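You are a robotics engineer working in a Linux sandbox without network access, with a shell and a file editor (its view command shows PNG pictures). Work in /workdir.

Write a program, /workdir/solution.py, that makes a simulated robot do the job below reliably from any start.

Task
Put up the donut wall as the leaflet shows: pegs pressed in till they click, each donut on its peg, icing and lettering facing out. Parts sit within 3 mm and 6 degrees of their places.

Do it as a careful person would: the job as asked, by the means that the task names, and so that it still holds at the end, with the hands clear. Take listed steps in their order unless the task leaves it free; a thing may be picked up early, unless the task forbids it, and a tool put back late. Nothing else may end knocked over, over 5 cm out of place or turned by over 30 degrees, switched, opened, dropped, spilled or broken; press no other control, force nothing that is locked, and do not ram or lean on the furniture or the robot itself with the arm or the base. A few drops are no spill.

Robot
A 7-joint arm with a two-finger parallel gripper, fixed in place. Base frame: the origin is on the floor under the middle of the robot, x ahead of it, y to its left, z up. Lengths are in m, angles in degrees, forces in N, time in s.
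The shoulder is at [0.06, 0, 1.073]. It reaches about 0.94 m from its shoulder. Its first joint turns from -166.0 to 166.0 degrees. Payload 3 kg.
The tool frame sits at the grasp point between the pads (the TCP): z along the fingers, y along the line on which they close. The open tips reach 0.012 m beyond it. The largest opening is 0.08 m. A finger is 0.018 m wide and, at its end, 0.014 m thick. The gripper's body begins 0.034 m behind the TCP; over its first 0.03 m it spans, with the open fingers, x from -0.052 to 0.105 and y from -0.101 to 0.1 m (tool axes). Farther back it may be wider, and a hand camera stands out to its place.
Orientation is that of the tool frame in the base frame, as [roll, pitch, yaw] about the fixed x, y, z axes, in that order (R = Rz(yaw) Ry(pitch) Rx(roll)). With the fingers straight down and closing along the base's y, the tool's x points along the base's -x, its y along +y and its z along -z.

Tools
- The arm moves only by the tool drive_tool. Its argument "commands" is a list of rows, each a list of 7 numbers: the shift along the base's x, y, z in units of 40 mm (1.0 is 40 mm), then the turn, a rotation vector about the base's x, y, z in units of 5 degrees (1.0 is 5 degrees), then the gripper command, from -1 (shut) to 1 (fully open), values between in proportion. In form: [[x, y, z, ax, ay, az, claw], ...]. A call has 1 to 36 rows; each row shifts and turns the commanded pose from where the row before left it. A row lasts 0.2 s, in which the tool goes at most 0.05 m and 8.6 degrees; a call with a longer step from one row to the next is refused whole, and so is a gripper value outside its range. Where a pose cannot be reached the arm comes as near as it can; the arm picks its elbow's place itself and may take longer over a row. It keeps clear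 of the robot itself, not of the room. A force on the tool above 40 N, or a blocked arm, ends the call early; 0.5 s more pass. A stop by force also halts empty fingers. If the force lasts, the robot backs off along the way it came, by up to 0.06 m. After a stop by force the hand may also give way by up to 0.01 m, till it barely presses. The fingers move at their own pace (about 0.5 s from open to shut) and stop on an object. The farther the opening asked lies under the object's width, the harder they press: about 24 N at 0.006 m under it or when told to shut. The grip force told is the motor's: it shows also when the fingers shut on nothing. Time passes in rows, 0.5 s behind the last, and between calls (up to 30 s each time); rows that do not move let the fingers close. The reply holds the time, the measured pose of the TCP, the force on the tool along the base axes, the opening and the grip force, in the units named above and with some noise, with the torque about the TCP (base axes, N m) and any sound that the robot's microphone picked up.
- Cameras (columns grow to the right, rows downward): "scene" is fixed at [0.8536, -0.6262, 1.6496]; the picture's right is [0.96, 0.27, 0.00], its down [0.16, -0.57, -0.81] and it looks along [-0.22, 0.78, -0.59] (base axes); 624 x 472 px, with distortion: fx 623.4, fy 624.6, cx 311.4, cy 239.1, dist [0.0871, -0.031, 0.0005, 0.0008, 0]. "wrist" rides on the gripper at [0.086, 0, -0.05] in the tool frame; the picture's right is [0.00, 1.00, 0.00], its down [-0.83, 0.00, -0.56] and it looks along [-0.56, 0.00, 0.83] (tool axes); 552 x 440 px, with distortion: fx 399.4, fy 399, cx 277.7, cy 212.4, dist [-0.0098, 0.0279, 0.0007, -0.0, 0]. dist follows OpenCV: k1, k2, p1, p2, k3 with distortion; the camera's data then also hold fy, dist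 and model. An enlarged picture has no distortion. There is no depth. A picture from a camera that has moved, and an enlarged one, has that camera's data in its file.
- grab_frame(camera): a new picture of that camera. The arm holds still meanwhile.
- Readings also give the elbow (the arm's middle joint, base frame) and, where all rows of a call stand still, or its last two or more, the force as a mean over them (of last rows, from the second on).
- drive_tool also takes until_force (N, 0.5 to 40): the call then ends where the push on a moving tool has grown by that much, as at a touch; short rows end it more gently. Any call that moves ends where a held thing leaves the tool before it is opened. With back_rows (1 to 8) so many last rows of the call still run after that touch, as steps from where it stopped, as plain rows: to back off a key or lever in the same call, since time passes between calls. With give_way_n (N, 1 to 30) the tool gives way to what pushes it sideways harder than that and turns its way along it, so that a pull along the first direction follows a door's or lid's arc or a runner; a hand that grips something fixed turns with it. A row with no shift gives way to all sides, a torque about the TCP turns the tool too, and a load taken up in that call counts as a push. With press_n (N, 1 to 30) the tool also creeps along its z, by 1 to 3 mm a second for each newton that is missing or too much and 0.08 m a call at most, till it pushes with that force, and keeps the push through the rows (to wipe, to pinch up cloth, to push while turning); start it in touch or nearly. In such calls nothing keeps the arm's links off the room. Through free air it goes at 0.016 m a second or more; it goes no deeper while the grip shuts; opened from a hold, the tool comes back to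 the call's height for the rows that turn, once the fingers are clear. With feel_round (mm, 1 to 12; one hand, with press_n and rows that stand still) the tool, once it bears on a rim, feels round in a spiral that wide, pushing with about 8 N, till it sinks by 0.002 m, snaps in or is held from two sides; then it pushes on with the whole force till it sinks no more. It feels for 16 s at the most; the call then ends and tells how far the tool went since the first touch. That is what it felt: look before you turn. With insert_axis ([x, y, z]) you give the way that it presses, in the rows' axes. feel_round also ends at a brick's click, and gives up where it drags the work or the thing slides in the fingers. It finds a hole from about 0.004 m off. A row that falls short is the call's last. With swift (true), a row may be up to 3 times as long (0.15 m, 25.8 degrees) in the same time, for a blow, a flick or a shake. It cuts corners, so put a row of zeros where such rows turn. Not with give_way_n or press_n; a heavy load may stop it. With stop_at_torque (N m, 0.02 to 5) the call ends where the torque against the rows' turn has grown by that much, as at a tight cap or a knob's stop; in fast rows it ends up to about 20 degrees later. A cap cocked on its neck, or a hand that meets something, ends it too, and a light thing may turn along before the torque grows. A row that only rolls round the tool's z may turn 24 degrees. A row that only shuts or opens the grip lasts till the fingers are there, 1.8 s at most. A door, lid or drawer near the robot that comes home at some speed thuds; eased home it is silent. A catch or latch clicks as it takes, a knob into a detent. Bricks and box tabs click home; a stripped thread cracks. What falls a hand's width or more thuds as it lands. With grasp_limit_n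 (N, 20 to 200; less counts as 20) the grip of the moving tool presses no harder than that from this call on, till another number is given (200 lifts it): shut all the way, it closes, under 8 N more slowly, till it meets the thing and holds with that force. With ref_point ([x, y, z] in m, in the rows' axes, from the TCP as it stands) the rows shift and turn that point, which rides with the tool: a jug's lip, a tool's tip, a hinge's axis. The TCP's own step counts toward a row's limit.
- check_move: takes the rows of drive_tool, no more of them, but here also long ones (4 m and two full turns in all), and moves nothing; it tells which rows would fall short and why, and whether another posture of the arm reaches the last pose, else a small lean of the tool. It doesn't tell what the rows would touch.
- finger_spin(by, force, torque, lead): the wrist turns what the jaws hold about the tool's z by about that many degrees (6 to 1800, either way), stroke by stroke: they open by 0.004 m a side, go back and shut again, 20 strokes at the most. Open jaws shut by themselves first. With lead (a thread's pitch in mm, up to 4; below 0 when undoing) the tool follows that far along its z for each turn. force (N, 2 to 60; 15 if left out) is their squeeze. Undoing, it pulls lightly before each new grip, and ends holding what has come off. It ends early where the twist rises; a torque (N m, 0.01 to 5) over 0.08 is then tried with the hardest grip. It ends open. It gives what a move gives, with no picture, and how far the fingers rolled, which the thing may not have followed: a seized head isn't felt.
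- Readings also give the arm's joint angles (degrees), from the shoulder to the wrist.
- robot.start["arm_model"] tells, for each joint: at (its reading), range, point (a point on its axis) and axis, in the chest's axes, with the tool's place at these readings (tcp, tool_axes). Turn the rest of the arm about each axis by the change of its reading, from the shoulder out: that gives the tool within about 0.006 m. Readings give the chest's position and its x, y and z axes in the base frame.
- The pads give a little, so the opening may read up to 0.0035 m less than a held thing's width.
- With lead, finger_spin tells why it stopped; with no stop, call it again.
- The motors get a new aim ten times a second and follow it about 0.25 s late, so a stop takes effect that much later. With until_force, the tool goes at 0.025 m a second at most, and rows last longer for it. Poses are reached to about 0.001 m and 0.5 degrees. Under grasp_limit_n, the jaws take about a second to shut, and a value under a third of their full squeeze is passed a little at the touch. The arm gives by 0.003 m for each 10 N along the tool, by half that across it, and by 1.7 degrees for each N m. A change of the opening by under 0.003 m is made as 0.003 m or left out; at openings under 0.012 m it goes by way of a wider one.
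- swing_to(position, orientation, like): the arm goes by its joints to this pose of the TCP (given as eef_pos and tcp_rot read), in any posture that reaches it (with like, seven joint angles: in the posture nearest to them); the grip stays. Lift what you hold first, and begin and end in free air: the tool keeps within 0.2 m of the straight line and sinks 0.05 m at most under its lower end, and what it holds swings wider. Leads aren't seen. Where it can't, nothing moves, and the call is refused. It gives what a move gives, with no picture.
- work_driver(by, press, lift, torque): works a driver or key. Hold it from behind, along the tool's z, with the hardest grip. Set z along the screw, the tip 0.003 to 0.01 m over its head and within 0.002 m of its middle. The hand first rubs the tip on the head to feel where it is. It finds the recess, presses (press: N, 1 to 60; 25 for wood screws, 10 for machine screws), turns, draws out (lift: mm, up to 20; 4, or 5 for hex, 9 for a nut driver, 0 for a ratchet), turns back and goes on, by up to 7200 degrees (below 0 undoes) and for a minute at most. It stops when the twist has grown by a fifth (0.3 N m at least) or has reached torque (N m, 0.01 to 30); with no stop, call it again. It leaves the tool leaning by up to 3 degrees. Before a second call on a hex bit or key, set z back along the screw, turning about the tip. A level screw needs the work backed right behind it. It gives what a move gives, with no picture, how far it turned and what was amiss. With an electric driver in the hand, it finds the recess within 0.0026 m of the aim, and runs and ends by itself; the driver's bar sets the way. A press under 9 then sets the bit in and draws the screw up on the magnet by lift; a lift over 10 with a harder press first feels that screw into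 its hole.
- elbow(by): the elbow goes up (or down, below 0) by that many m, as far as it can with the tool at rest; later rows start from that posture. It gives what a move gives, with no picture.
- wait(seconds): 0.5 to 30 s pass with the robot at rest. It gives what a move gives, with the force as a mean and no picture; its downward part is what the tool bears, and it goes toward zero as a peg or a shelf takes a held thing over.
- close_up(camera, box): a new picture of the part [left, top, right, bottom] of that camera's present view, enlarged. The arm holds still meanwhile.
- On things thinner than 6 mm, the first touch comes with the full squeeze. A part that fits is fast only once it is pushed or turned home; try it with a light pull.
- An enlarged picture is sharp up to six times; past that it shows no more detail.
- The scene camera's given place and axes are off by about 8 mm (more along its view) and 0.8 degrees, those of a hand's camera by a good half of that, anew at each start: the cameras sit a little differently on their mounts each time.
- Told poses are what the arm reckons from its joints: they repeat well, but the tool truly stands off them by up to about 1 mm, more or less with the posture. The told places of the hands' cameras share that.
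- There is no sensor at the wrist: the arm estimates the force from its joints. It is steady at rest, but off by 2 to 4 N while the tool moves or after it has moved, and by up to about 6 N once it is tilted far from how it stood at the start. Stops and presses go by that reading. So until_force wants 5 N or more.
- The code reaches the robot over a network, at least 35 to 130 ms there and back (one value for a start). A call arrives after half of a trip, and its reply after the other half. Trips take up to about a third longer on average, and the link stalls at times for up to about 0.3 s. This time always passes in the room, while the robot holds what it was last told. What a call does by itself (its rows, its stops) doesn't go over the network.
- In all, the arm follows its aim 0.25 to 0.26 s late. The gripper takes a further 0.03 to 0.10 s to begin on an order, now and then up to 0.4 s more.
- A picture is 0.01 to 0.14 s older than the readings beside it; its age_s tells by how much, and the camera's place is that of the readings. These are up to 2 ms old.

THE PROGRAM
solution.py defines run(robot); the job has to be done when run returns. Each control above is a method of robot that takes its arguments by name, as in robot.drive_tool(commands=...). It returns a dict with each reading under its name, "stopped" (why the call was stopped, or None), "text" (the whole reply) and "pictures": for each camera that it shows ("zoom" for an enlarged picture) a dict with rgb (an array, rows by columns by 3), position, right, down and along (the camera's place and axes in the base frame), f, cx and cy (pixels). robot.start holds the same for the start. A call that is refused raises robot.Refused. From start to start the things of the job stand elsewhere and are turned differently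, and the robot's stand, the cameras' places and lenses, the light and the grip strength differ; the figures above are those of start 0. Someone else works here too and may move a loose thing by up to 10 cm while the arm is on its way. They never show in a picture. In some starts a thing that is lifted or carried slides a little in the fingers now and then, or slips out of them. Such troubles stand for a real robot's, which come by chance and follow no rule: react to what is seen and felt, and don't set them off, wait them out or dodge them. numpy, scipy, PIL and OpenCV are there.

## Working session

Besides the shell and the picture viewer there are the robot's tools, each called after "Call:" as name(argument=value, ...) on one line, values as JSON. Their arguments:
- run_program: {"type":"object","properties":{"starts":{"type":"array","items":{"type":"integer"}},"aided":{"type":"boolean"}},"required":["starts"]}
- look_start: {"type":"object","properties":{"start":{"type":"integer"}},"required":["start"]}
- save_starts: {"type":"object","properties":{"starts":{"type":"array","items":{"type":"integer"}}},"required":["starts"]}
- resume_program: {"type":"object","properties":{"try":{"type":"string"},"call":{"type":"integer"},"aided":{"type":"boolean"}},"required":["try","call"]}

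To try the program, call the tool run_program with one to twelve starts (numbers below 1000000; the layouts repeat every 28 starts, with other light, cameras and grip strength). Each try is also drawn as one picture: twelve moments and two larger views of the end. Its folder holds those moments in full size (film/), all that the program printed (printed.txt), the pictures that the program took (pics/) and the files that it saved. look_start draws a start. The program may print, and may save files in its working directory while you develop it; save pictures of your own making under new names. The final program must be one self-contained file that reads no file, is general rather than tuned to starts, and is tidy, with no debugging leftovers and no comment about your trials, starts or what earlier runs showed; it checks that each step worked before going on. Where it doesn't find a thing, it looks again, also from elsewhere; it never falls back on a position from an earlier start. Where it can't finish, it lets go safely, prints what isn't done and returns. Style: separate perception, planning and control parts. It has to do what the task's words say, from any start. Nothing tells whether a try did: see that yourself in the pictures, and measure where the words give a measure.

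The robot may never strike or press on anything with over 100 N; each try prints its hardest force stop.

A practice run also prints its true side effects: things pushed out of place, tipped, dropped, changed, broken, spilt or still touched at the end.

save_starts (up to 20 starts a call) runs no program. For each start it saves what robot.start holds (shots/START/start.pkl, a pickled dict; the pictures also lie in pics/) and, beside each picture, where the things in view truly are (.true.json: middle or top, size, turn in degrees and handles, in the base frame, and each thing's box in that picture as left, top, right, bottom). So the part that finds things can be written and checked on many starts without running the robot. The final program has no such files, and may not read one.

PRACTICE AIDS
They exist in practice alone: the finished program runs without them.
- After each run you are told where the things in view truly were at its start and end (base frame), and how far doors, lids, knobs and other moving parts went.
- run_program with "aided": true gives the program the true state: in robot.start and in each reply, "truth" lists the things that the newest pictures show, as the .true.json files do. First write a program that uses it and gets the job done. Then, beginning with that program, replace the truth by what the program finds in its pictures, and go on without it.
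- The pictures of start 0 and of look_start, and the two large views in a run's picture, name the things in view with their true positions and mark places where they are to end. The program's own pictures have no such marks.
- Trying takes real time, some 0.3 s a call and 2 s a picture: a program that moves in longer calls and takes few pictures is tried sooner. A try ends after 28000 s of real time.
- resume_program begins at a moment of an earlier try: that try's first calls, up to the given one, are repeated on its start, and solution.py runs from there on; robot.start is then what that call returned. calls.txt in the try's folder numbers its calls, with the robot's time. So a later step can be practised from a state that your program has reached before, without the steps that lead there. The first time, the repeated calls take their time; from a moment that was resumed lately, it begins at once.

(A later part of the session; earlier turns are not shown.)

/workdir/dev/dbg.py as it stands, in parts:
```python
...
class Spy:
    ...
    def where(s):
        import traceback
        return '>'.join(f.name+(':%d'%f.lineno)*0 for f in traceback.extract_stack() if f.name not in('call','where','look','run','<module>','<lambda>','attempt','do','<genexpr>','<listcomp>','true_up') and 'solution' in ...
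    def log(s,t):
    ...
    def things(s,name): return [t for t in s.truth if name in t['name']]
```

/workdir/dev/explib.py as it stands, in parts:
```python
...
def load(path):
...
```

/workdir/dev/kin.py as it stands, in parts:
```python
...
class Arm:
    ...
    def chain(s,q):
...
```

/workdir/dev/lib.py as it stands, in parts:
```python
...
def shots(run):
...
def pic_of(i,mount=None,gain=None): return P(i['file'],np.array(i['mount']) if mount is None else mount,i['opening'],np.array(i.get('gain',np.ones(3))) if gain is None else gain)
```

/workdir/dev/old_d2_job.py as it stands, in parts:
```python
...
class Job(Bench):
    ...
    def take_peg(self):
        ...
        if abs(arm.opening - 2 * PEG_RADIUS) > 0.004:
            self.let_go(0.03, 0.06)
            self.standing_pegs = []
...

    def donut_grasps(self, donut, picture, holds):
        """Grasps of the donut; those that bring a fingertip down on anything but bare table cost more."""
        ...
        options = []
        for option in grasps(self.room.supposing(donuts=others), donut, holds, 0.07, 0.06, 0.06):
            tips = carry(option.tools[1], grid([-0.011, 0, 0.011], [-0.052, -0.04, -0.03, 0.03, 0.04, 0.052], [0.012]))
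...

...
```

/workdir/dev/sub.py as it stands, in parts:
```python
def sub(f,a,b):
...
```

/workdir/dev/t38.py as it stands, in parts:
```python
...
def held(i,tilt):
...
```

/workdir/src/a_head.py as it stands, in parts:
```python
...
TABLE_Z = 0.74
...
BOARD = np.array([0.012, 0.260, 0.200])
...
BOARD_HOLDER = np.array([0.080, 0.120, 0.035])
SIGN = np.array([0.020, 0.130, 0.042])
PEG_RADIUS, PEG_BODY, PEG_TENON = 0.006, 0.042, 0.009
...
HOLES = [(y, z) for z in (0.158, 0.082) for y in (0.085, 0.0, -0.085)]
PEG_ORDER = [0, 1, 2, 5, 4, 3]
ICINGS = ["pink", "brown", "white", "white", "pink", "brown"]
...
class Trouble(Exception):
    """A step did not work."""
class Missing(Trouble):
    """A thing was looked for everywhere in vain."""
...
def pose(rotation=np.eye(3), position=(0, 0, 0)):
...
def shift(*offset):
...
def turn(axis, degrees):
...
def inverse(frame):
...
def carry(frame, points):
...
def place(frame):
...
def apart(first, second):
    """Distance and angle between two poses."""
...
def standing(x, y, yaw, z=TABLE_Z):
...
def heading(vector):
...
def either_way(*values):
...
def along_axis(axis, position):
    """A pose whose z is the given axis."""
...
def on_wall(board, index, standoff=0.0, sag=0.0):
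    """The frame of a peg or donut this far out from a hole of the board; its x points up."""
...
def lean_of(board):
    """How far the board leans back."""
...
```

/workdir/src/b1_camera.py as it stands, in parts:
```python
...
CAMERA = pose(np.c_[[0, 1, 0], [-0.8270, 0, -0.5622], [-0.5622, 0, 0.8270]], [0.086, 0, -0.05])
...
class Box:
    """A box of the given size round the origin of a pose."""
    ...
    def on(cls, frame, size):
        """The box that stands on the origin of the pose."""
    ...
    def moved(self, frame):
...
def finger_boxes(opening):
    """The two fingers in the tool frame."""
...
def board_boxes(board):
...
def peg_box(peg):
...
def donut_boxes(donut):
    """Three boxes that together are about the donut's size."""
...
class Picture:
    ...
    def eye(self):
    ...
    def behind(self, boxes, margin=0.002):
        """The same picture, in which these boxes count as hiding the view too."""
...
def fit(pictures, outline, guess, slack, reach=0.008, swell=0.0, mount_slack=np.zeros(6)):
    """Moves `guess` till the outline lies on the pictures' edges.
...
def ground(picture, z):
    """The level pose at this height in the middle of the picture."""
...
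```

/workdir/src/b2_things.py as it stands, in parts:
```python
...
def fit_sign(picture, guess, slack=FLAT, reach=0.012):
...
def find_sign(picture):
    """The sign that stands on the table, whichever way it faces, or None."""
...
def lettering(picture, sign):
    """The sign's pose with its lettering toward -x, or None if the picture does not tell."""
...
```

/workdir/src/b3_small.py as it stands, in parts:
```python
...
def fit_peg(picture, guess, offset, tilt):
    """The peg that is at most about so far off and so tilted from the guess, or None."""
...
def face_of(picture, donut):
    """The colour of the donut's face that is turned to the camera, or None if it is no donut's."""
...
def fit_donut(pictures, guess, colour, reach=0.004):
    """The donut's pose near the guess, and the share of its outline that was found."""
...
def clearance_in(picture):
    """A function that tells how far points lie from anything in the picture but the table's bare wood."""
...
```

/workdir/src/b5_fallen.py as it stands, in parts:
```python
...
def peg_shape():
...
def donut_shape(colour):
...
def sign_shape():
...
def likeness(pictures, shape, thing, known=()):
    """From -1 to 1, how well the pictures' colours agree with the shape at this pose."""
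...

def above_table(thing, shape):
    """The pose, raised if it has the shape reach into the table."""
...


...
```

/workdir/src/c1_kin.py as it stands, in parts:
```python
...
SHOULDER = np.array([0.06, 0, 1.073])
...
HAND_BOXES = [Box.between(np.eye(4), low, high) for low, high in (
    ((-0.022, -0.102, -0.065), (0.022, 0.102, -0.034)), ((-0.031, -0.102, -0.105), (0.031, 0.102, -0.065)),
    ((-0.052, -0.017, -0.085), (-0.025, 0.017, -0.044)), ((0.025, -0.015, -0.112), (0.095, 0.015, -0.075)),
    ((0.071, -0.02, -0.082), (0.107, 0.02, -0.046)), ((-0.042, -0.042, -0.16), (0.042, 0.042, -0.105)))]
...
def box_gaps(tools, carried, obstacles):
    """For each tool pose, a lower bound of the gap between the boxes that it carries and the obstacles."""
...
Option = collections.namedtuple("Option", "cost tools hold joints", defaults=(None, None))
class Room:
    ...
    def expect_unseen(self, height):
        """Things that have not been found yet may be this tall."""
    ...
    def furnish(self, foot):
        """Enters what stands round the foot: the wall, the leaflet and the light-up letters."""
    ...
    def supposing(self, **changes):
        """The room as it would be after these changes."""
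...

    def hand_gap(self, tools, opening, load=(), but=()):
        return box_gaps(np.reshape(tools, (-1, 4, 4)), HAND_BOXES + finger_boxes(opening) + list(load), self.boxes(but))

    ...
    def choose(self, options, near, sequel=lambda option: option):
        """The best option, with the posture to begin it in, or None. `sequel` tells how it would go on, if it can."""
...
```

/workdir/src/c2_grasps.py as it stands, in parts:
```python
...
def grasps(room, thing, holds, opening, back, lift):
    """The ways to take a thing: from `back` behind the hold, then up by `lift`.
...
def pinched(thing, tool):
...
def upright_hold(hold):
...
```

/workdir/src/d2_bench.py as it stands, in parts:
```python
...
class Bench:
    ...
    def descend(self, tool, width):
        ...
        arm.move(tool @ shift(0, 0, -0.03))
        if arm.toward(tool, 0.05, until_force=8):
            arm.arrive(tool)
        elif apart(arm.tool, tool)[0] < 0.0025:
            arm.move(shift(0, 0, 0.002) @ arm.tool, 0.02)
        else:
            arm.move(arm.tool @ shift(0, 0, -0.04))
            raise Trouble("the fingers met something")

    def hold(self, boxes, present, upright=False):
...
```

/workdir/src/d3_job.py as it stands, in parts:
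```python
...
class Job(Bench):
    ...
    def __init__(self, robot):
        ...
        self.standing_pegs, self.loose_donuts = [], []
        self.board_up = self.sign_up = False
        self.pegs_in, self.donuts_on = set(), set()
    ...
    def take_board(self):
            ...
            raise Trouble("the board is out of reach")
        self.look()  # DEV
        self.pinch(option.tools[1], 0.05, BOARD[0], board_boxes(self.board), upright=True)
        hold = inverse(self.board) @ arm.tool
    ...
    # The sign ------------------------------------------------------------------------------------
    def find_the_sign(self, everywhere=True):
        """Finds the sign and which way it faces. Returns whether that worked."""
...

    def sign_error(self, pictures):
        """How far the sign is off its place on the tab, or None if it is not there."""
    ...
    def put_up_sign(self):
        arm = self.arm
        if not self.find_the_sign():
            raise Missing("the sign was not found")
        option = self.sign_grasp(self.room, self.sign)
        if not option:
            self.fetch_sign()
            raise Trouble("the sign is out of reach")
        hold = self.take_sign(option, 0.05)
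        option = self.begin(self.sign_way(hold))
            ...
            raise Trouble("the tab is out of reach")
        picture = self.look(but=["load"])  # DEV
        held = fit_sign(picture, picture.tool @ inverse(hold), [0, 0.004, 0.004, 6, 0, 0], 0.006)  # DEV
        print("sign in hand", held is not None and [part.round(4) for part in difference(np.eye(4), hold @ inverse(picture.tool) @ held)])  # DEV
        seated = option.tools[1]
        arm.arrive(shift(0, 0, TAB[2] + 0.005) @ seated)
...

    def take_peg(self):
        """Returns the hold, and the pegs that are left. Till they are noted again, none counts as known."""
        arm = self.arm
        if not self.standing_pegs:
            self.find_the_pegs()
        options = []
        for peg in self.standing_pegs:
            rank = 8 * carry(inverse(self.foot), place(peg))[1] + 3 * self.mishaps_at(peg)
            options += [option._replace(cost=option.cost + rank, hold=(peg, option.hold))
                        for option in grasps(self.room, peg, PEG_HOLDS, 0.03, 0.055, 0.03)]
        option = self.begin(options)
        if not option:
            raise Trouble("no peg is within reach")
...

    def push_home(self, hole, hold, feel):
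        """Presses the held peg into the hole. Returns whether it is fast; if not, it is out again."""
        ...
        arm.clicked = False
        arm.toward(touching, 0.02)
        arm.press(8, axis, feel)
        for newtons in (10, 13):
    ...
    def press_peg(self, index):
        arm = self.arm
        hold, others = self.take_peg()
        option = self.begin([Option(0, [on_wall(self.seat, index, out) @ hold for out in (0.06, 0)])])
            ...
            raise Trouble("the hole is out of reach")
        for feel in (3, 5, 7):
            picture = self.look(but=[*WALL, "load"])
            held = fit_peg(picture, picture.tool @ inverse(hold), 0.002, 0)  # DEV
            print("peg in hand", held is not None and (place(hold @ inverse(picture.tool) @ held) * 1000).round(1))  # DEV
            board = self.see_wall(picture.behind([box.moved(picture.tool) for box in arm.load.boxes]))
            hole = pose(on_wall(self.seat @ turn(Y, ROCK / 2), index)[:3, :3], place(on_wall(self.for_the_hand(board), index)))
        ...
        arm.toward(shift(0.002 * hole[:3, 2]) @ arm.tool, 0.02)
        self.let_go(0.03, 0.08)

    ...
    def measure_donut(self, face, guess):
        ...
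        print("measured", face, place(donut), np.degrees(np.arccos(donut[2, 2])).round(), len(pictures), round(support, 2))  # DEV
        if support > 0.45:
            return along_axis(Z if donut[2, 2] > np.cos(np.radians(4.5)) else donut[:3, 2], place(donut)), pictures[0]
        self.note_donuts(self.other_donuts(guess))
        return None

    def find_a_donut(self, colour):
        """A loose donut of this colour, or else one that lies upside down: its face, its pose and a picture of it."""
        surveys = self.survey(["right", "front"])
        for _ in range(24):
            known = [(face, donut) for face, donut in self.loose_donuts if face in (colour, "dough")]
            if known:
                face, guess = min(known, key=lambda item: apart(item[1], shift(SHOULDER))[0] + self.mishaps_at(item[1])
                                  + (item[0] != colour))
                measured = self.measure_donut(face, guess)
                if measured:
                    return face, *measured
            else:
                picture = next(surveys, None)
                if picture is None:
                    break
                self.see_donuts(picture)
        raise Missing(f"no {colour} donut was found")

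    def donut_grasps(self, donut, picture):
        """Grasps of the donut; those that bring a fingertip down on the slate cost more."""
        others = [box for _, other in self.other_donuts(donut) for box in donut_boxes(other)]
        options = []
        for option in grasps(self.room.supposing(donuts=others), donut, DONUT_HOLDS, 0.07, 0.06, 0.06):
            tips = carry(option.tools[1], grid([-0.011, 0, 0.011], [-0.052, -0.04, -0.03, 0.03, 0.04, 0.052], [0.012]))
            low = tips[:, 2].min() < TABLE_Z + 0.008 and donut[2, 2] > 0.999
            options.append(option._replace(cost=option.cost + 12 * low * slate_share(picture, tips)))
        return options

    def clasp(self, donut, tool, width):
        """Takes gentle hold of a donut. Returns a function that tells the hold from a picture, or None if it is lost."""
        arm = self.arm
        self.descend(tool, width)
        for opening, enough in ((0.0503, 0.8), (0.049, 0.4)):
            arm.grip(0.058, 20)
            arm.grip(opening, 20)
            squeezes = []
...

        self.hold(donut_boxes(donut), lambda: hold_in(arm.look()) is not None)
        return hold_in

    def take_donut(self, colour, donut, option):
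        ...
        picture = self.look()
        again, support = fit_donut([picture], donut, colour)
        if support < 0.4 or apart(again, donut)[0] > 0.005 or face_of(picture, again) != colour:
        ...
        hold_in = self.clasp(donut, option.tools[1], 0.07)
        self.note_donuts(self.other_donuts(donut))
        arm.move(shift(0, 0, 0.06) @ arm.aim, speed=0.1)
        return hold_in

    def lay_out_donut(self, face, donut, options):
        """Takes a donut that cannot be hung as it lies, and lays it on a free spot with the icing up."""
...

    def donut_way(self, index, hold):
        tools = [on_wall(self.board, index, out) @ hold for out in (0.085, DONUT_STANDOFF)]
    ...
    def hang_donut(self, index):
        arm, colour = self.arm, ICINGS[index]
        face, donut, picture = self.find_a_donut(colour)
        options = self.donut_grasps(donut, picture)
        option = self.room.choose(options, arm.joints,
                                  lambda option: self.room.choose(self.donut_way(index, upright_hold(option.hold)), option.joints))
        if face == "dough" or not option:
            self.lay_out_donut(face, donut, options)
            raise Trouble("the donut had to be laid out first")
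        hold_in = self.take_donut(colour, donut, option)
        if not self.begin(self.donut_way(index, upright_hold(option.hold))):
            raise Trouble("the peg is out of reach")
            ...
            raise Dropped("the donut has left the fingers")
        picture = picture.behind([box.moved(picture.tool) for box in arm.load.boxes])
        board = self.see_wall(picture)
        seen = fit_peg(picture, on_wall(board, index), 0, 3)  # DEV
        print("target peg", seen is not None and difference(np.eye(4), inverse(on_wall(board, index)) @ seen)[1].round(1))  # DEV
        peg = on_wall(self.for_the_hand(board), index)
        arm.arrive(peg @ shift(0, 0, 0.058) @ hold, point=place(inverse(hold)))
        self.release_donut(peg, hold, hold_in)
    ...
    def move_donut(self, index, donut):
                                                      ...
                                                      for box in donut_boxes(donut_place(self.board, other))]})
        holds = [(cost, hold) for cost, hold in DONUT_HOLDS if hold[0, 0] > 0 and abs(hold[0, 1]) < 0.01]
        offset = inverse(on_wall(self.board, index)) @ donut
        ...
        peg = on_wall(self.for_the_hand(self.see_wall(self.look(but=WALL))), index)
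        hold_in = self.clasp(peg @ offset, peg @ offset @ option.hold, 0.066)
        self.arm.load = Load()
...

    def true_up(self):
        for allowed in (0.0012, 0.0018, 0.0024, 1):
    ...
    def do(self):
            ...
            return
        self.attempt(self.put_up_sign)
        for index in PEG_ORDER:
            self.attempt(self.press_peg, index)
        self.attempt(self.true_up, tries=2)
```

```bash
cd /workdir; python - <<'E'
exec(open('dev/sub.py').read())
sub('d2_bench.py','''        if arm.toward(tool, 0.05, until_force=8):
            arm.arrive(tool)
        elif apart(arm.tool, tool)[0] < 0.0025:
            arm.move(shift(0, 0, 0.002) @ arm.tool, 0.02)
        else:
            arm.move(arm.tool @ shift(0, 0, -0.04))
            raise Trouble("the fingers met something")
''','''        before = arm.reading["force"][2]
        arm.toward(tool, 0.05, until_force=8)
        if apart(arm.tool, tool)[0] > 0.003 and arm.reading["stopped"]:
            arm.move(arm.tool @ shift(0, 0, -0.04))
            raise Trouble("the fingers met something")
        bears = arm.reading["force"][2] > before + 4.5
        arm.arrive(shift(0, 0, max(place(arm.tool)[2] - place(tool)[2], 0) + 0.0015) @ tool if bears else tool)
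''')
s=open('src/d3_job.py').read()
def rep(a,b,new):
    global s
    i=s.index(a); j=s.index(b,i); s=s[:i]+new+s[j:]
# ---------------- sign
rep('    def find_the_sign(','    def sign_error(','''    def find_standing_sign(self, everywhere):
        """The sign that stands on the table, facing as it does, or None."""
        for sign in itertools.chain([self.sign], map(find_sign, self.survey(["left", "behind", "front"], everywhere=everywhere))):
            if sign is None or not self.on_table(sign):
                continue
            self.note_sign(sign)
            across = heading(sign[:, 0]) + (180 if sign[:2, 0] @ (place(sign) - SHOULDER)[:2] < 0 else 0)
            for sides in ([0, 180, 30, -30, 150, -150], [180, 45, -45, 135, -135]):
                picture = self.view(carry(sign, 0.02 * Z), across + np.array(sides), (55, 65, 42), 0.22)
                for close in (find_sign(picture), fit_sign(picture, sign)) if picture else ():
                    facing = None if close is None else lettering(picture, close)
                    if facing is not None:
                        return facing
        return None

    def find_fallen_sign(self):
        """The sign, however it lies, or None."""
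        first = [] if self.sign is None else [carry(self.sign, SIGN[2] / 2 * Z)]
        for sign, pictures in self.find_fallen(sign_shape(), self.survey(["behind", "left", "front"]), [], first):
            for read in (lettering, slotted):
                sign = next((told for picture in pictures if sign is not None and (told := read(picture, sign)) is not None), None)
            if sign is not None:
                return sign
        return None

    def find_the_sign(self):
        sign = None if self.sign_handled else self.find_standing_sign(everywhere=True)
        self.note_sign(self.find_fallen_sign() if sign is None else sign)
        if self.sign is None:
            raise Missing("the sign was not found")

    def note_sign(self, sign):
        self.sign = sign
        self.room.things["sign"] = [] if sign is None else [Box.on(sign, SIGN)]

    def sign_way(self, hold):
        tools = [self.seat @ shift(0, 0, BOARD[2] + rise) @ hold for rise in (0.04, 0)]
        clear = box_gaps(np.array(tools), HAND_BOXES + finger_boxes(0.05), [Box.on(self.seat, BOARD)]).min() > 0.004
        return [Option(0, tools)] * bool(clear)

    def sign_grasp(self, room, sign):
        """The grasp that takes the sign from this pose straight to its tab, or None."""
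        holds = SIGN_HOLDS if sign[2, 2] > 0.9 else [(cost, hold) for cost, hold in SIGN_END_HOLDS
                                                     if abs(hold[0, 1]) > 0.99 and hold[2, 3] > SIGN[2] / 2]
        return room.choose(grasps(room.supposing(sign=[Box.on(sign, SIGN)]), sign, holds, 0.05, 0.06, 0.05), self.arm.joints,
                           lambda option: room.choose(self.sign_way(option.hold), option.joints))

    def take_sign(self, option, width):
        """Returns the hold in which the sign ends up."""
        arm, up = self.arm, np.abs(self.sign[2, :3]).round(1)
        arm.travel(option.joints)
        sign = fit_sign(self.look(), self.sign, np.r_[0.003 * (1 - up), up], 0.005)
        if sign is None:
            raise Trouble("the sign is not where it was")
        tool = sign @ option.hold
        sign, self.sign_handled = pinched(sign, tool), True
        self.pinch(tool, width, SIGN[np.argmax(np.abs(option.hold[:3, 1]))], [Box.on(sign, SIGN)], upright=sign[2, 2] > 0.9)
        hold = inverse(sign) @ arm.tool
        self.room.things["sign"] = []
        arm.move(shift(0, 0, 0.05) @ arm.aim, speed=0.1)
        return hold

    def fetch_sign(self):
        """Brings the sign to a handier spot. If it has fallen over it is stood on end, from where it can be taken upright."""
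        upright, clearance = self.sign[2, 2] > 0.9, clearance_in(self.see_table())
        later = self.room.supposing(board=board_boxes(self.seat), sign=[])

        def rest(option):
            return np.eye(4) if upright else on_end(option.hold)

        def spot_for(option):
            hold = rest(option) @ inverse(pinched(np.eye(4), option.hold)) @ option.hold
            return self.room.choose(free_places(self.room.supposing(sign=[]), clearance, hold, [Box.on(rest(option), SIGN)]),
                                    option.joints, lambda spot: self.sign_grasp(later, spot.hold @ rest(option)))

        for width, back in ((0.075, 0.06), (0.07, 0.05), (0.062, 0.04)):
            holds = SIGN_FETCHES if upright else SIGN_END_HOLDS
            option = self.room.choose(grasps(self.room, self.sign, holds, width, back, 0.05), self.arm.joints, spot_for)
            if option:
                spot = spot_for(option)
                self.take_sign(option, width)
                self.put_down(spot)
                self.note_sign(spot.hold @ rest(option))
                return
        raise Trouble("the sign is out of reach")

    def ready_sign(self):
        """Fetches the sign beforehand if the board, once it is up, would be in the way."""
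        self.note_sign(self.find_fallen_sign() if self.sign_handled else self.find_standing_sign(everywhere=False))
        if self.sign is not None and not self.sign_grasp(self.room.supposing(board=board_boxes(self.seat)), self.sign):
            self.fetch_sign()

''')
rep('''        if not self.find_the_sign():
            raise Missing("the sign was not found")''','''        hold = self.take_sign(option, 0.05)''','''        self.find_the_sign()
        option = self.sign_grasp(self.room, self.sign)
        if not option:
            self.fetch_sign()
            raise Trouble("the sign had to be set down anew first")
''')
rep('''        picture = self.look(but=["load"])  # DEV''','''        seated = option''','')
s=s.replace('''        self.board_up = self.sign_up = False''','''        self.board_up = self.sign_up = self.sign_handled = False''')
# ---------------- pegs
rep('    def take_peg(','    def push_home(','''    def peg_ways(self, index, hold):
        """The options for bringing a peg so held into its hole, rolled as the hand needs; best with the camera on top."""
        options = []
        for roll in range(0, 360, 15):
            rolled = turn(Z, roll) @ upright_hold(hold)
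            tools = [on_wall(self.seat, index, out) @ rolled for out in (0.06, 0)]
            tools.append(tools[1] @ shift(0, 0, -0.06))
            gap = self.room.hand_gap(tools, 0.03).min()
            if gap > 0.004:
                options.append(Option(25 * (0.15 - place(rolled @ CAMERA)[0]) + 200 * max(0.01 - gap, 0), tools, rolled))
        return options

    def grip_peg(self, peg, hold):
        """Takes and lifts the peg. Returns the hold."""
        arm = self.arm
        self.pinch(peg @ hold, 0.03, 2 * PEG_RADIUS, [peg_box(peg)])
        hold = inverse(peg) @ arm.tool
        arm.move(shift(0, 0, 0.02) @ arm.aim, speed=0.04)
        arm.move(shift(0, 0, 0.055) @ arm.aim)
        return hold

    def take_standing_peg(self, pegs):
        """Returns the hold, and the pegs that are left. Till they are noted again, none counts as known."""
        options = []
        for peg in pegs:
            rank = 8 * carry(inverse(self.foot), place(peg))[1] + 3 * self.mishaps_at(peg)
            options += [option._replace(cost=option.cost + rank, hold=(peg, option.hold))
                        for option in grasps(self.room, peg, PEG_HOLDS, 0.03, 0.055, 0.03)]
        option = self.begin(options)
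        if not option:
            raise Trouble("no peg is within reach")
        (guess, hold), self.standing_pegs = option.hold, []
        self.mishaps.append(guess)
        peg = fit_peg(self.look(), guess, 0.003, 0)
        if peg is None:
            raise Trouble("the peg is not where it was")
        return self.grip_peg(peg, hold), [other for other in pegs if other is not guess]

    def take_fallen_peg(self, index):
        """Takes a peg that is not in its holder so that it can go into this hole. Returns the hold."""
        self.note_pegs([])
        known = self.room.boxes_of("hung pegs", "hung donuts", "donuts")
        for peg, _ in self.find_fallen(peg_shape(), self.survey(["front", "left"]), known):
            room = self.room.supposing(fallen=[peg_box(peg)])
            option = room.choose(grasps(room, peg, PEG_HOLDS + LYING_PEG_HOLDS, 0.03, 0.055, 0.03), self.arm.joints,
                                 lambda option: self.room.choose(self.peg_ways(index, option.hold), option.joints))
            if option:
                self.arm.travel(option.joints)
                if not lies_there(self.look(), peg_shape(), peg):
                    raise Trouble("the peg is not where it was")
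                return self.grip_peg(peg, option.hold)
        raise Missing("no peg was found within reach")

''')
rep('''        hold, others = self.take_peg()''','''        for feel in (3, 5, 7):''','''        if not self.standing_pegs:
            self.find_the_pegs()
        pegs = [peg for peg in self.standing_pegs if self.mishaps_at(peg) < 3]
        hold, others = self.take_standing_peg(pegs) if pegs else (self.take_fallen_peg(index), [])
        option = self.begin(self.peg_ways(index, hold))
        if not option:
            raise Trouble("the hole is out of reach")
        hold = option.hold
''')
rep('''            held = fit_peg(picture, picture.tool''','''            board = self.see_wall(picture.behind''','')
s=s.replace('''        arm.toward(touching, 0.02)
''','''        arm.toward(touching, 0.02, until_force=8)
''')
s=s.replace('''        self.let_go(0.03, 0.08)''','''        self.let_go(0.03, 0.06)''')
# ---------------- donuts
rep('''        if support > 0.45:
            return along_axis''','    def donut_grasps','''        if support > 0.45:
            donut = along_axis(Z if donut[2, 2] > np.cos(np.radians(4.5)) else donut[:3, 2], place(donut))
            return above_table(donut, donut_shape(face)), pictures[0]
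        self.note_donuts(self.other_donuts(guess))
        return None

    def flat_donut(self, colour):
        """The handiest of the known donuts that lie with this icing up, as measure_donut gives it."""
        for _ in range(4):
            known = [donut for face, donut in self.loose_donuts if face == colour]
            measured = known and self.measure_donut(colour, min(known, key=lambda donut: apart(donut, shift(SHOULDER))[0]
                                                                + self.mishaps_at(donut)))
            if measured:
                return measured
        return None

    def fallen_donut(self, colour):
        """A donut of this colour that lies in any way, or one whose icing cannot be seen; and a picture of it."""
        def pictures():
            for picture in self.survey(["front", "right"]):
                self.see_donuts(picture)
                known[:] = self.room.boxes_of("hung pegs", "hung donuts") + [
                    box for face, donut in self.loose_donuts if face not in (colour, "dough") for box in donut_boxes(donut)]
                yield picture

        known = []
        for donut, close in self.find_fallen(donut_shape(colour), pictures(), known):
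            if donut[2, 2] < 0.8 or face_of(close[0], donut) in (colour, None):
                return donut, close[0]
        return None

    def find_a_donut(self, colour):
        found, surveys = self.flat_donut(colour), self.survey(["right", "front"], everywhere=False)
        while not found and (picture := next(surveys, None)):
            self.see_donuts(picture)
            found = self.flat_donut(colour)
        found = found or self.fallen_donut(colour) or self.flat_donut(colour)
        if not found:
            raise Missing(f"no {colour} donut was found")
        return found

''')
s=s.replace('''    def donut_grasps(self, donut, picture):''','''    def donut_grasps(self, donut, picture, holds):''')
s=s.replace('''donut, DONUT_HOLDS, 0.07, 0.06, 0.06):''','''donut, holds, 0.07, 0.06, 0.06):''')
s=s.replace('''< TABLE_Z + 0.008 and donut[2, 2] > 0.999''','''< TABLE_Z + 0.008''')
s=s.replace('''    def clasp(self, donut, tool, width):
        """Takes gentle hold of a donut. Returns a function that tells the hold from a picture, or None if it is lost."""''','''    def clasp(self, colour, donut, tool, width):
        """Takes gentle hold of a donut. Returns a function that tells the hold from a picture, or None if it cannot."""''')
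s=s.replace('''        self.hold(donut_boxes(donut), lambda: hold_in(arm.look()) is not None)
''','''        self.hold(donut_boxes(donut), lambda: in_hand(arm.look(), donut_shape(colour), hold))
''')
rep('''        again, support = fit_donut([picture], donut, colour)''','''        self.note_donuts(self.other_donuts(donut))
        arm.move''','''        if not lies_there(picture, donut_shape(colour), donut):
            self.see_donuts(picture)
            raise Trouble("the donut is not where it was")
        hold_in = self.clasp(colour, donut, option.tools[1], 0.07)
''')
rep('    def lay_out_donut(','    def donut_way(','''    def lay_out_donut(self, colour, donut, picture):
        """Takes a donut that cannot be hung as it lies, and lays it on a free spot with the icing up."""
        table = self.see_table()
        self.see_donuts(table)
        clearance, room, spots = clearance_in(table), self.room.supposing(unseen=[]), {}

        def spot_for(option):
            hold = upright_hold(option.hold)
            key = tuple(hold[2].round(3))
            if key not in spots:
                over = laying(hold)[1]
                spots[key] = room.choose(free_places(room, clearance, over @ hold, donut_boxes(shift(place(over)))), option.joints)
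            return spots[key]

        options = [option._replace(cost=option.cost + laying(upright_hold(option.hold))[0])
                   for option in self.donut_grasps(donut, picture, TURNING_HOLDS)]
        option = self.room.choose(options, self.arm.joints, spot_for)
        if not option:
            self.mishaps.append(donut)
            raise Trouble("found no way to lay the donut out")
        print("lay out", option.cost, upright_hold(option.hold)[2], laying(upright_hold(option.hold))[1][2])  # DEV
        self.take_donut(colour, donut, option)
        self.put_down(spot_for(option))
        self.see_donuts(next(self.close_views(place(spot_for(option).hold), 0.3), None) or self.look())

''')
rep('''        face, donut, picture = self.find_a_donut(colour)''','''        hold_in = self.take_donut(colour, donut, option)
        if not self.begin(self.donut_way''','''        donut, picture = self.find_a_donut(colour)
        options = self.donut_grasps(donut, picture, DONUT_HOLDS) if donut[2, 2] > 0.6 and face_of(picture, donut) == colour else []
        option = self.room.choose(options, arm.joints,
                                  lambda option: self.room.choose(self.donut_way(index, upright_hold(option.hold)), option.joints))
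        if not option:
            self.lay_out_donut(colour, donut, picture)
            raise Trouble("the donut had to be laid out first")
''')
rep('''            self.look()  # DEV
            arm.load = Load()''','''        picture = picture.behind([box.moved(picture.tool) for box in arm.load.boxes])
        board = self.see_wall(picture)
        seen''','''            if arm.load.present():
                raise Trouble("the donut has slid too far in the fingers")
            arm.load = Load()
            raise Dropped("the donut has left the fingers")
''')
rep('''        seen = fit_peg(picture, on_wall(board, index), 0, 3)''','''        peg = on_wall(self.for_the_hand(board), index)
        arm.arrive(peg @ shift(0, 0, 0.058)''','')
s=s.replace('''        holds = [(cost, hold) for cost, hold in DONUT_HOLDS if hold[0, 0] > 0 and abs(hold[0, 1]) < 0.01]''','''        holds = [(cost + 3 * shallow, hold) for shallow in (0, 1) for cost, hold in round_holds(0.004 + 0.003 * shallow, either_way(12, 24))
                 if hold[1, 1] < -0.999]''')
s=s.replace('''self.clasp(peg @ offset, peg''','''self.clasp(ICINGS[index], peg @ offset, peg''')
rep('    def true_up(','    def do(','''    def hang_donuts(self, count):
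        """Hangs the donuts that are missing on the first so many pegs, and trues up all that hang."""
        for allowed in (0.0014, 0.0019, 0.0024, 1):
            for index in sorted((self.pegs_in & set(range(count))) - self.donuts_on):
                self.attempt(self.hang_donut, index, tries=9)
            hung = len(self.donuts_on)
            astray = self.inspect(allowed)
            if allowed == 1 or not astray and len(self.donuts_on) == hung:
                break
            for index, donut in astray.items():
                self.attempt(self.move_donut, index, donut, tries=1)
        if lean_of(self.board) < -0.9 and 1 in self.pegs_in:
            self.attempt(self.right_board, tries=2)
            self.inspect(1)

''')
s=s.replace('''        self.attempt(self.true_up, tries=2)''','''        for count in (3, 6):
            self.attempt(self.hang_donuts, count, tries=2)''')
s=s.replace('''        self.attempt(self.put_up_sign)''','''        self.attempt(self.put_up_sign, tries=9)''')
s=s.replace('''self.attempt(self.press_peg, index)''','''self.attempt(self.press_peg, index, tries=8)''')
open('src/d3_job.py','w').write(s)
sub('a_head.py','PEG_ORDER = [0, 1, 2, 5, 4, 3]','PEG_ORDER = [3, 4, 5, 1, 2, 0]')
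sub('c1_kin.py','''    def hand_gap(self''','''    def boxes_of(self, *names):
        return [box for name in names for box in self.things.get(name, [])]

    def hand_gap(self''')
sub('b5_fallen.py','''def above_table(''','''def lies_there(picture, shape, thing):
    """Whether the picture agrees with the shape at this pose."""
    again, support, _ = fit([picture], shape.outline, thing, [0.004, 0.004, 0.004, 3, 3, 3], 0.004)
    print("lies there", round(support, 2), round(apart(again, thing)[0], 4), round(likeness([picture], shape, thing), 2))  # DEV
    return support > 0.4 and apart(again, thing)[0] < 0.005 and likeness([picture], shape, thing) > 0.25


def in_hand(picture, shape, hold):
    """Whether the picture shows the shape between the fingers, about as it was held."""
    print("in hand", round(likeness([picture], shape, picture.tool @ inverse(hold)), 2))  # DEV
    return likeness([picture], shape, picture.tool @ inverse(hold)) > 0.1


def above_table(''')
E
sed -i "s/'true_up'/'hang_donuts'/" dev/dbg.py; sh mk.sh
cat > dev/t66.py <<'E'
exec(open('/workdir/dev/lib.py').read())
import io,contextlib
R=collections.defaultdict(list)
for r in sorted(glob.glob('runs/023_*')):
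    S=shots(r); hold=None
    for j,i in enumerate(S):
        if i['kind']!='wrist': continue
        tag=i['tag']; D=[t for t in i['truth'] if 'ring' in t['name']]
        if tag.endswith('take_donut') and D:
            p=pic_of(i); t=min(D,key=lambda t:np.linalg.norm(t['centre']-carry(p.tool,0.065*Z))); col=t['name'].split()[0]
            if t['tilt']<3: R['pre '+col].append((round(likeness([p],donut_shape(col),shift(t['centre'])),2),r[-2:],j))
        elif tag.endswith('clasp') and D:
            p=pic_of(i); t=min(D,key=lambda t:np.linalg.norm(t['centre']-place(p.tool))); col=t['name'].split()[0]
            hold=inverse(shift(t['centre']))@p.tool if t['tilt']<3 else None
        elif hold is not None and (tag.endswith('_note') or tag.endswith('hang_donut')) and 0.04<i['opening']<0.056:
            p=pic_of(i); d=min([np.linalg.norm(t['centre']-place(p.tool@inverse(hold))) for t in D]+[1])
            R[('in ' if d<0.012 else 'out ')+col].append((round(likeness([p],donut_shape(col),p.tool@inverse(hold)),2),r[-2:],j,round(float(d),3)))
for k in sorted(R):
    v=sorted((float(x[0]),)+x[1:] for x in R[k]); print(k,len(v),v[-4:] if k[:3]=='out' else v[:4],np.median([x[0] for x in v]))
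E
python dev/t66.py
```

```text
in brown 15 [(0.36, '39', 91, 0.002), (0.39, '36', 95, 0.003), (0.4, '48', 185, 0.001), (0.42, '36', 96, 0.003)] 0.46
in pink 8 [(0.41, '36', 80, 0.011), (0.42, '39', 52, 0.001), (0.52, '36', 157, 0.002), (0.53, '36', 128, 0.002)] 0.55
in white 6 [(0.44, '36', 121, 0.003), (0.46, '39', 111, 0.002), (0.54, '48', 144, 0.002), (0.64, '32', 107, 0.001)] 0.5900000000000001
out brown 5 [(-0.88, '32', 84, 0.177), (-0.85, '32', 77, 0.077), (-0.62, '36', 88, 0.084), (-0.6, '29', 81, 0.067)] -0.85
out pink 22 [(-0.53, '39', 68, 0.058), (-0.51, '48', 82, 0.097), (-0.28, '36', 39, 0.093), (-0.24, '39', 53, 0.077)] -0.655
out white 2 [(-0.83, '29', 113, 0.223), (-0.69, '36', 113, 0.105)] -0.76
pre brown 14 [(0.49, '36', 86), (0.52, '48', 166), (0.53, '36', 93), (0.53, '37', 85)] 0.55
pre pink 27 [(0.74, '48', 73), (0.75, '29', 49), (0.75, '32', 55), (0.76, '39', 59)] 0.79
pre white 8 [(0.61, '29', 97), (0.64, '39', 109), (0.65, '36', 119), (0.66, '36', 111)] 0.66
```

```bash
cd /workdir; cat > dev/plan.py <<'E'
exec(open('/workdir/dev/lib.py').read())
exec(''.join(open(f).read() for f in sorted(glob.glob('/workdir/src/d*.py'))))
class FR:
    start=dict(tcp_rot=[-180,0,-180],eef_pos=[0.2154,0.4126,1.0658],opening=0.08,grip_force=0); start['joint angles']=[69.3,-18,0,138.8,0,59.1,69.4]
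def world(run,stage):
    S=shots(run); job=Job(FR); foot=np.array(json.load(open(run+'/state.json'))['foot']); job.note_foot(foot); job.table=job.foot; job.room.furnish(foot)
    T=[i for i in S if i['kind']=='scene'][-1]['truth']+[t for i in S[:12] for t in i['truth']]
    g=lambda n:[t for t in T if n in t['name']][0]
    job.board_up=True; job.sign_up=stage>0; job.pegs_in=set(range(1,6)) if stage==1 else set(range(6)) if stage>1 else set(); job.note_wall(job.seat)
    h=g('board holder'); job.room.things['board holder']=[Box.on(standing(*h['centre'][:2],h['yaw']),BOARD_HOLDER)]
    h=g('peg holder'); job.peg_holder=standing(*h['centre'][:2],h['yaw']); job.note_pegs([]); job.room.expect_unseen(0.022 if stage else 0.06)
    tgt=carry(foot,(-0.15,0,0)); best=min((i for i in S if i['kind']=='wrist' and 'survey' in i['tag']),key=lambda i:np.linalg.norm(place(ground(pic_of(i),TABLE_Z))-tgt))
    pic=pic_of(best); job.see_table=lambda:pic; job.off=np.linalg.norm(place(ground(pic,TABLE_Z))-tgt)
    return job,pic
class Done(Exception): pass
def done(*a): raise Done(a)
rng=np.random.default_rng(int(sys.argv[2]) if len(sys.argv)>2 else 0); print0=print; notes=[]
def print(*a): notes.append(a)
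def spot(job,pic,need):
    c=clearance_in(pic)
    for _ in range(999):
        p=carry(job.foot,(rng.uniform(-.27,-.09),rng.uniform(-.4,.35),0))
        if c(p[None])[0]>need: return p
for run in ['runs/023_start%d'%k for k in (29,32,36,37,39,48)]:
    for k in range(3):
        mode=sys.argv[1]; job,pic=world(run,dict(donut=2,peg=1,sign=0)[mode]); t0=time.time(); notes.clear(); p=spot(job,pic,0.03 if mode!='sign' else 0.05); yaw=rng.uniform(0,360)
        loc=carry(inverse(job.foot),p).round(2)[:2]
        try:
            if mode=='donut':
                d=shift(p+(0.0105 if k<2 else 0.027)*Z)@turn(Z,yaw)@turn(Y,180 if k<2 else 90); job.take_donut=done; job.lay_out_donut('pink',d,pic)
            if mode=='peg':
                peg=shift(p+0.006*Z)@turn(Z,yaw)@turn(Y,90)@turn(Z,rng.uniform(0,360)); job.find_fallen=lambda *a:[(peg,None)]; job.arm.travel=done
                room=job.room.supposing(fallen=[peg_box(peg)]); o=room.choose(grasps(room,peg,LYING_PEG_HOLDS,0.03,0.055,0.03),job.arm.joints,lambda o: job.room.choose(job.peg_ways(0,o.hold),o.joints))
                if not o: raise Trouble('none')
                w=job.room.choose(job.peg_ways(0,o.hold),o.joints); notes.append((round(o.cost,1),'tilt',np.degrees(np.arcsin(-o.hold[2,2])).round(),'roll',round(heading(-w.hold[:,2])),round(w.cost,1))); done()
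            if mode=='sign':
                sg=shift(p+(0.01 if k<2 else 0.021)*Z)@turn(Z,yaw)@turn(Y,(90,-90,180)[k])@shift(0,0,-0.021); job.note_sign(sg); job.take_sign=lambda o,w:(notes.append((round(o.cost,1),w)),done())
                job.fetch_sign()
        except Done: print0(run[-2:],k,loc,'ok %.1fs'%(time.time()-t0),notes,round(job.off,2))
        except Trouble as e: print0(run[-2:],k,loc,'FAIL %.1fs'%(time.time()-t0),e,round(job.off,2))
E
(timeout 550 python dev/plan.py donut > dev/p1.txt 2>&1 &  timeout 550 python dev/plan.py peg > dev/p2.txt 2>&1; timeout 400 python dev/plan.py sign > dev/p3.txt 2>&1; wait); cat dev/p1.txt dev/p2.txt dev/p3.txt | sed 's/np.float64//g; s/array//g' | cut -c1-170
```

```text
29 0 [-0.12  0.28] FAIL 2.9s found no way to lay the donut out 0.0
29 1 [-0.14  0.01] FAIL 3.0s found no way to lay the donut out 0.0
29 2 [-0.15  0.09] FAIL 2.5s found no way to lay the donut out 0.0
32 0 [-0.15  0.12] FAIL 4.0s found no way to lay the donut out 0.0
32 1 [-0.1  -0.13] FAIL 2.1s found no way to lay the donut out 0.0
32 2 [-0.21 -0.11] FAIL 4.5s found no way to lay the donut out 0.0
36 0 [-0.13 -0.22] FAIL 7.6s found no way to lay the donut out 0.28
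36 1 [-0.13 -0.23] FAIL 7.5s found no way to lay the donut out 0.28
36 2 [-0.18 -0.08] FAIL 1.7s found no way to lay the donut out 0.28
37 0 [-0.09  0.31] FAIL 3.1s found no way to lay the donut out 0.0
37 1 [-0.14  0.3 ] FAIL 4.5s found no way to lay the donut out 0.0
37 2 [-0.14  0.3 ] FAIL 3.1s found no way to lay the donut out 0.0
39 0 [-0.09  0.32] FAIL 1.8s found no way to lay the donut out 0.0
39 1 [-0.12 -0.04] FAIL 1.9s found no way to lay the donut out 0.0
39 2 [-0.22  0.  ] FAIL 3.0s found no way to lay the donut out 0.0
48 0 [-0.14  0.06] FAIL 1.9s found no way to lay the donut out 0.0
48 1 [-0.21 -0.08] FAIL 6.6s found no way to lay the donut out 0.0
48 2 [-0.22  0.04] FAIL 2.6s found no way to lay the donut out 0.0
29 0 [-0.12  0.28] FAIL 0.1s none 0.0
29 1 [-0.15  0.09] FAIL 0.1s none 0.0
29 2 [-0.15  0.09] FAIL 0.1s none 0.0
32 0 [-0.1  -0.13] FAIL 0.1s none 0.0
32 1 [-0.22  0.1 ] FAIL 0.1s none 0.0
32 2 [-0.18 -0.08] FAIL 0.1s none 0.0
36 0 [-0.1  -0.05] FAIL 0.1s none 0.28
36 1 [-0.18 -0.23] FAIL 0.1s none 0.28
36 2 [-0.13 -0.02] FAIL 0.1s none 0.28
37 0 [-0.21 -0.08] FAIL 0.1s none 0.0
37 1 [-0.25 -0.18] FAIL 0.1s none 0.0
37 2 [-0.12  0.02] FAIL 0.1s none 0.0
39 0 [-0.2   0.28] FAIL 0.1s none 0.0
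39 1 [-0.2   0.22] FAIL 0.1s none 0.0
39 2 [-0.26  0.09] FAIL 0.1s none 0.0
48 0 [-0.2  -0.08] FAIL 0.1s none 0.0
48 1 [-0.13 -0.17] FAIL 0.1s none 0.0
48 2 [-0.1   0.16] FAIL 0.1s none 0.0
29 0 [-0.18  0.27] FAIL 1.5s the sign is out of reach 0.0
29 1 [-0.23  0.26] FAIL 1.0s the sign is out of reach 0.0
29 2 [-0.23  0.31] FAIL 3.6s the sign is out of reach 0.0
32 0 [-0.13 -0.09] FAIL 2.5s the sign is out of reach 0.0
32 1 [-0.13 -0.02] FAIL 2.4s the sign is out of reach 0.0
32 2 [-0.12 -0.09] FAIL 2.7s the sign is out of reach 0.0
36 0 [-0.24 -0.11] FAIL 6.3s the sign is out of reach 0.28
36 1 [-0.12 -0.03] FAIL 1.0s the sign is out of reach 0.28
36 2 [-0.13 -0.04] FAIL 3.3s the sign is out of reach 0.28
37 0 [-0.19  0.26] FAIL 1.5s the sign is out of reach 0.0
37 1 [-0.13 -0.16] FAIL 2.8s the sign is out of reach 0.0
37 2 [-0.23 -0.13] FAIL 4.4s the sign is out of reach 0.0
39 0 [-0.18  0.17] FAIL 3.7s the sign is out of reach 0.0
39 1 [-0.18  0.25] FAIL 2.9s the sign is out of reach 0.0
39 2 [-0.22  0.18] FAIL 3.9s the sign is out of reach 0.0
48 0 [-0.19 -0.08] FAIL 3.4s the sign is out of reach 0.0
48 1 [-0.24 -0.11] FAIL 5.3s the sign is out of reach 0.0
48 2 [-0.15 -0.13] FAIL 3.2s the sign is out of reach 0.0
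```

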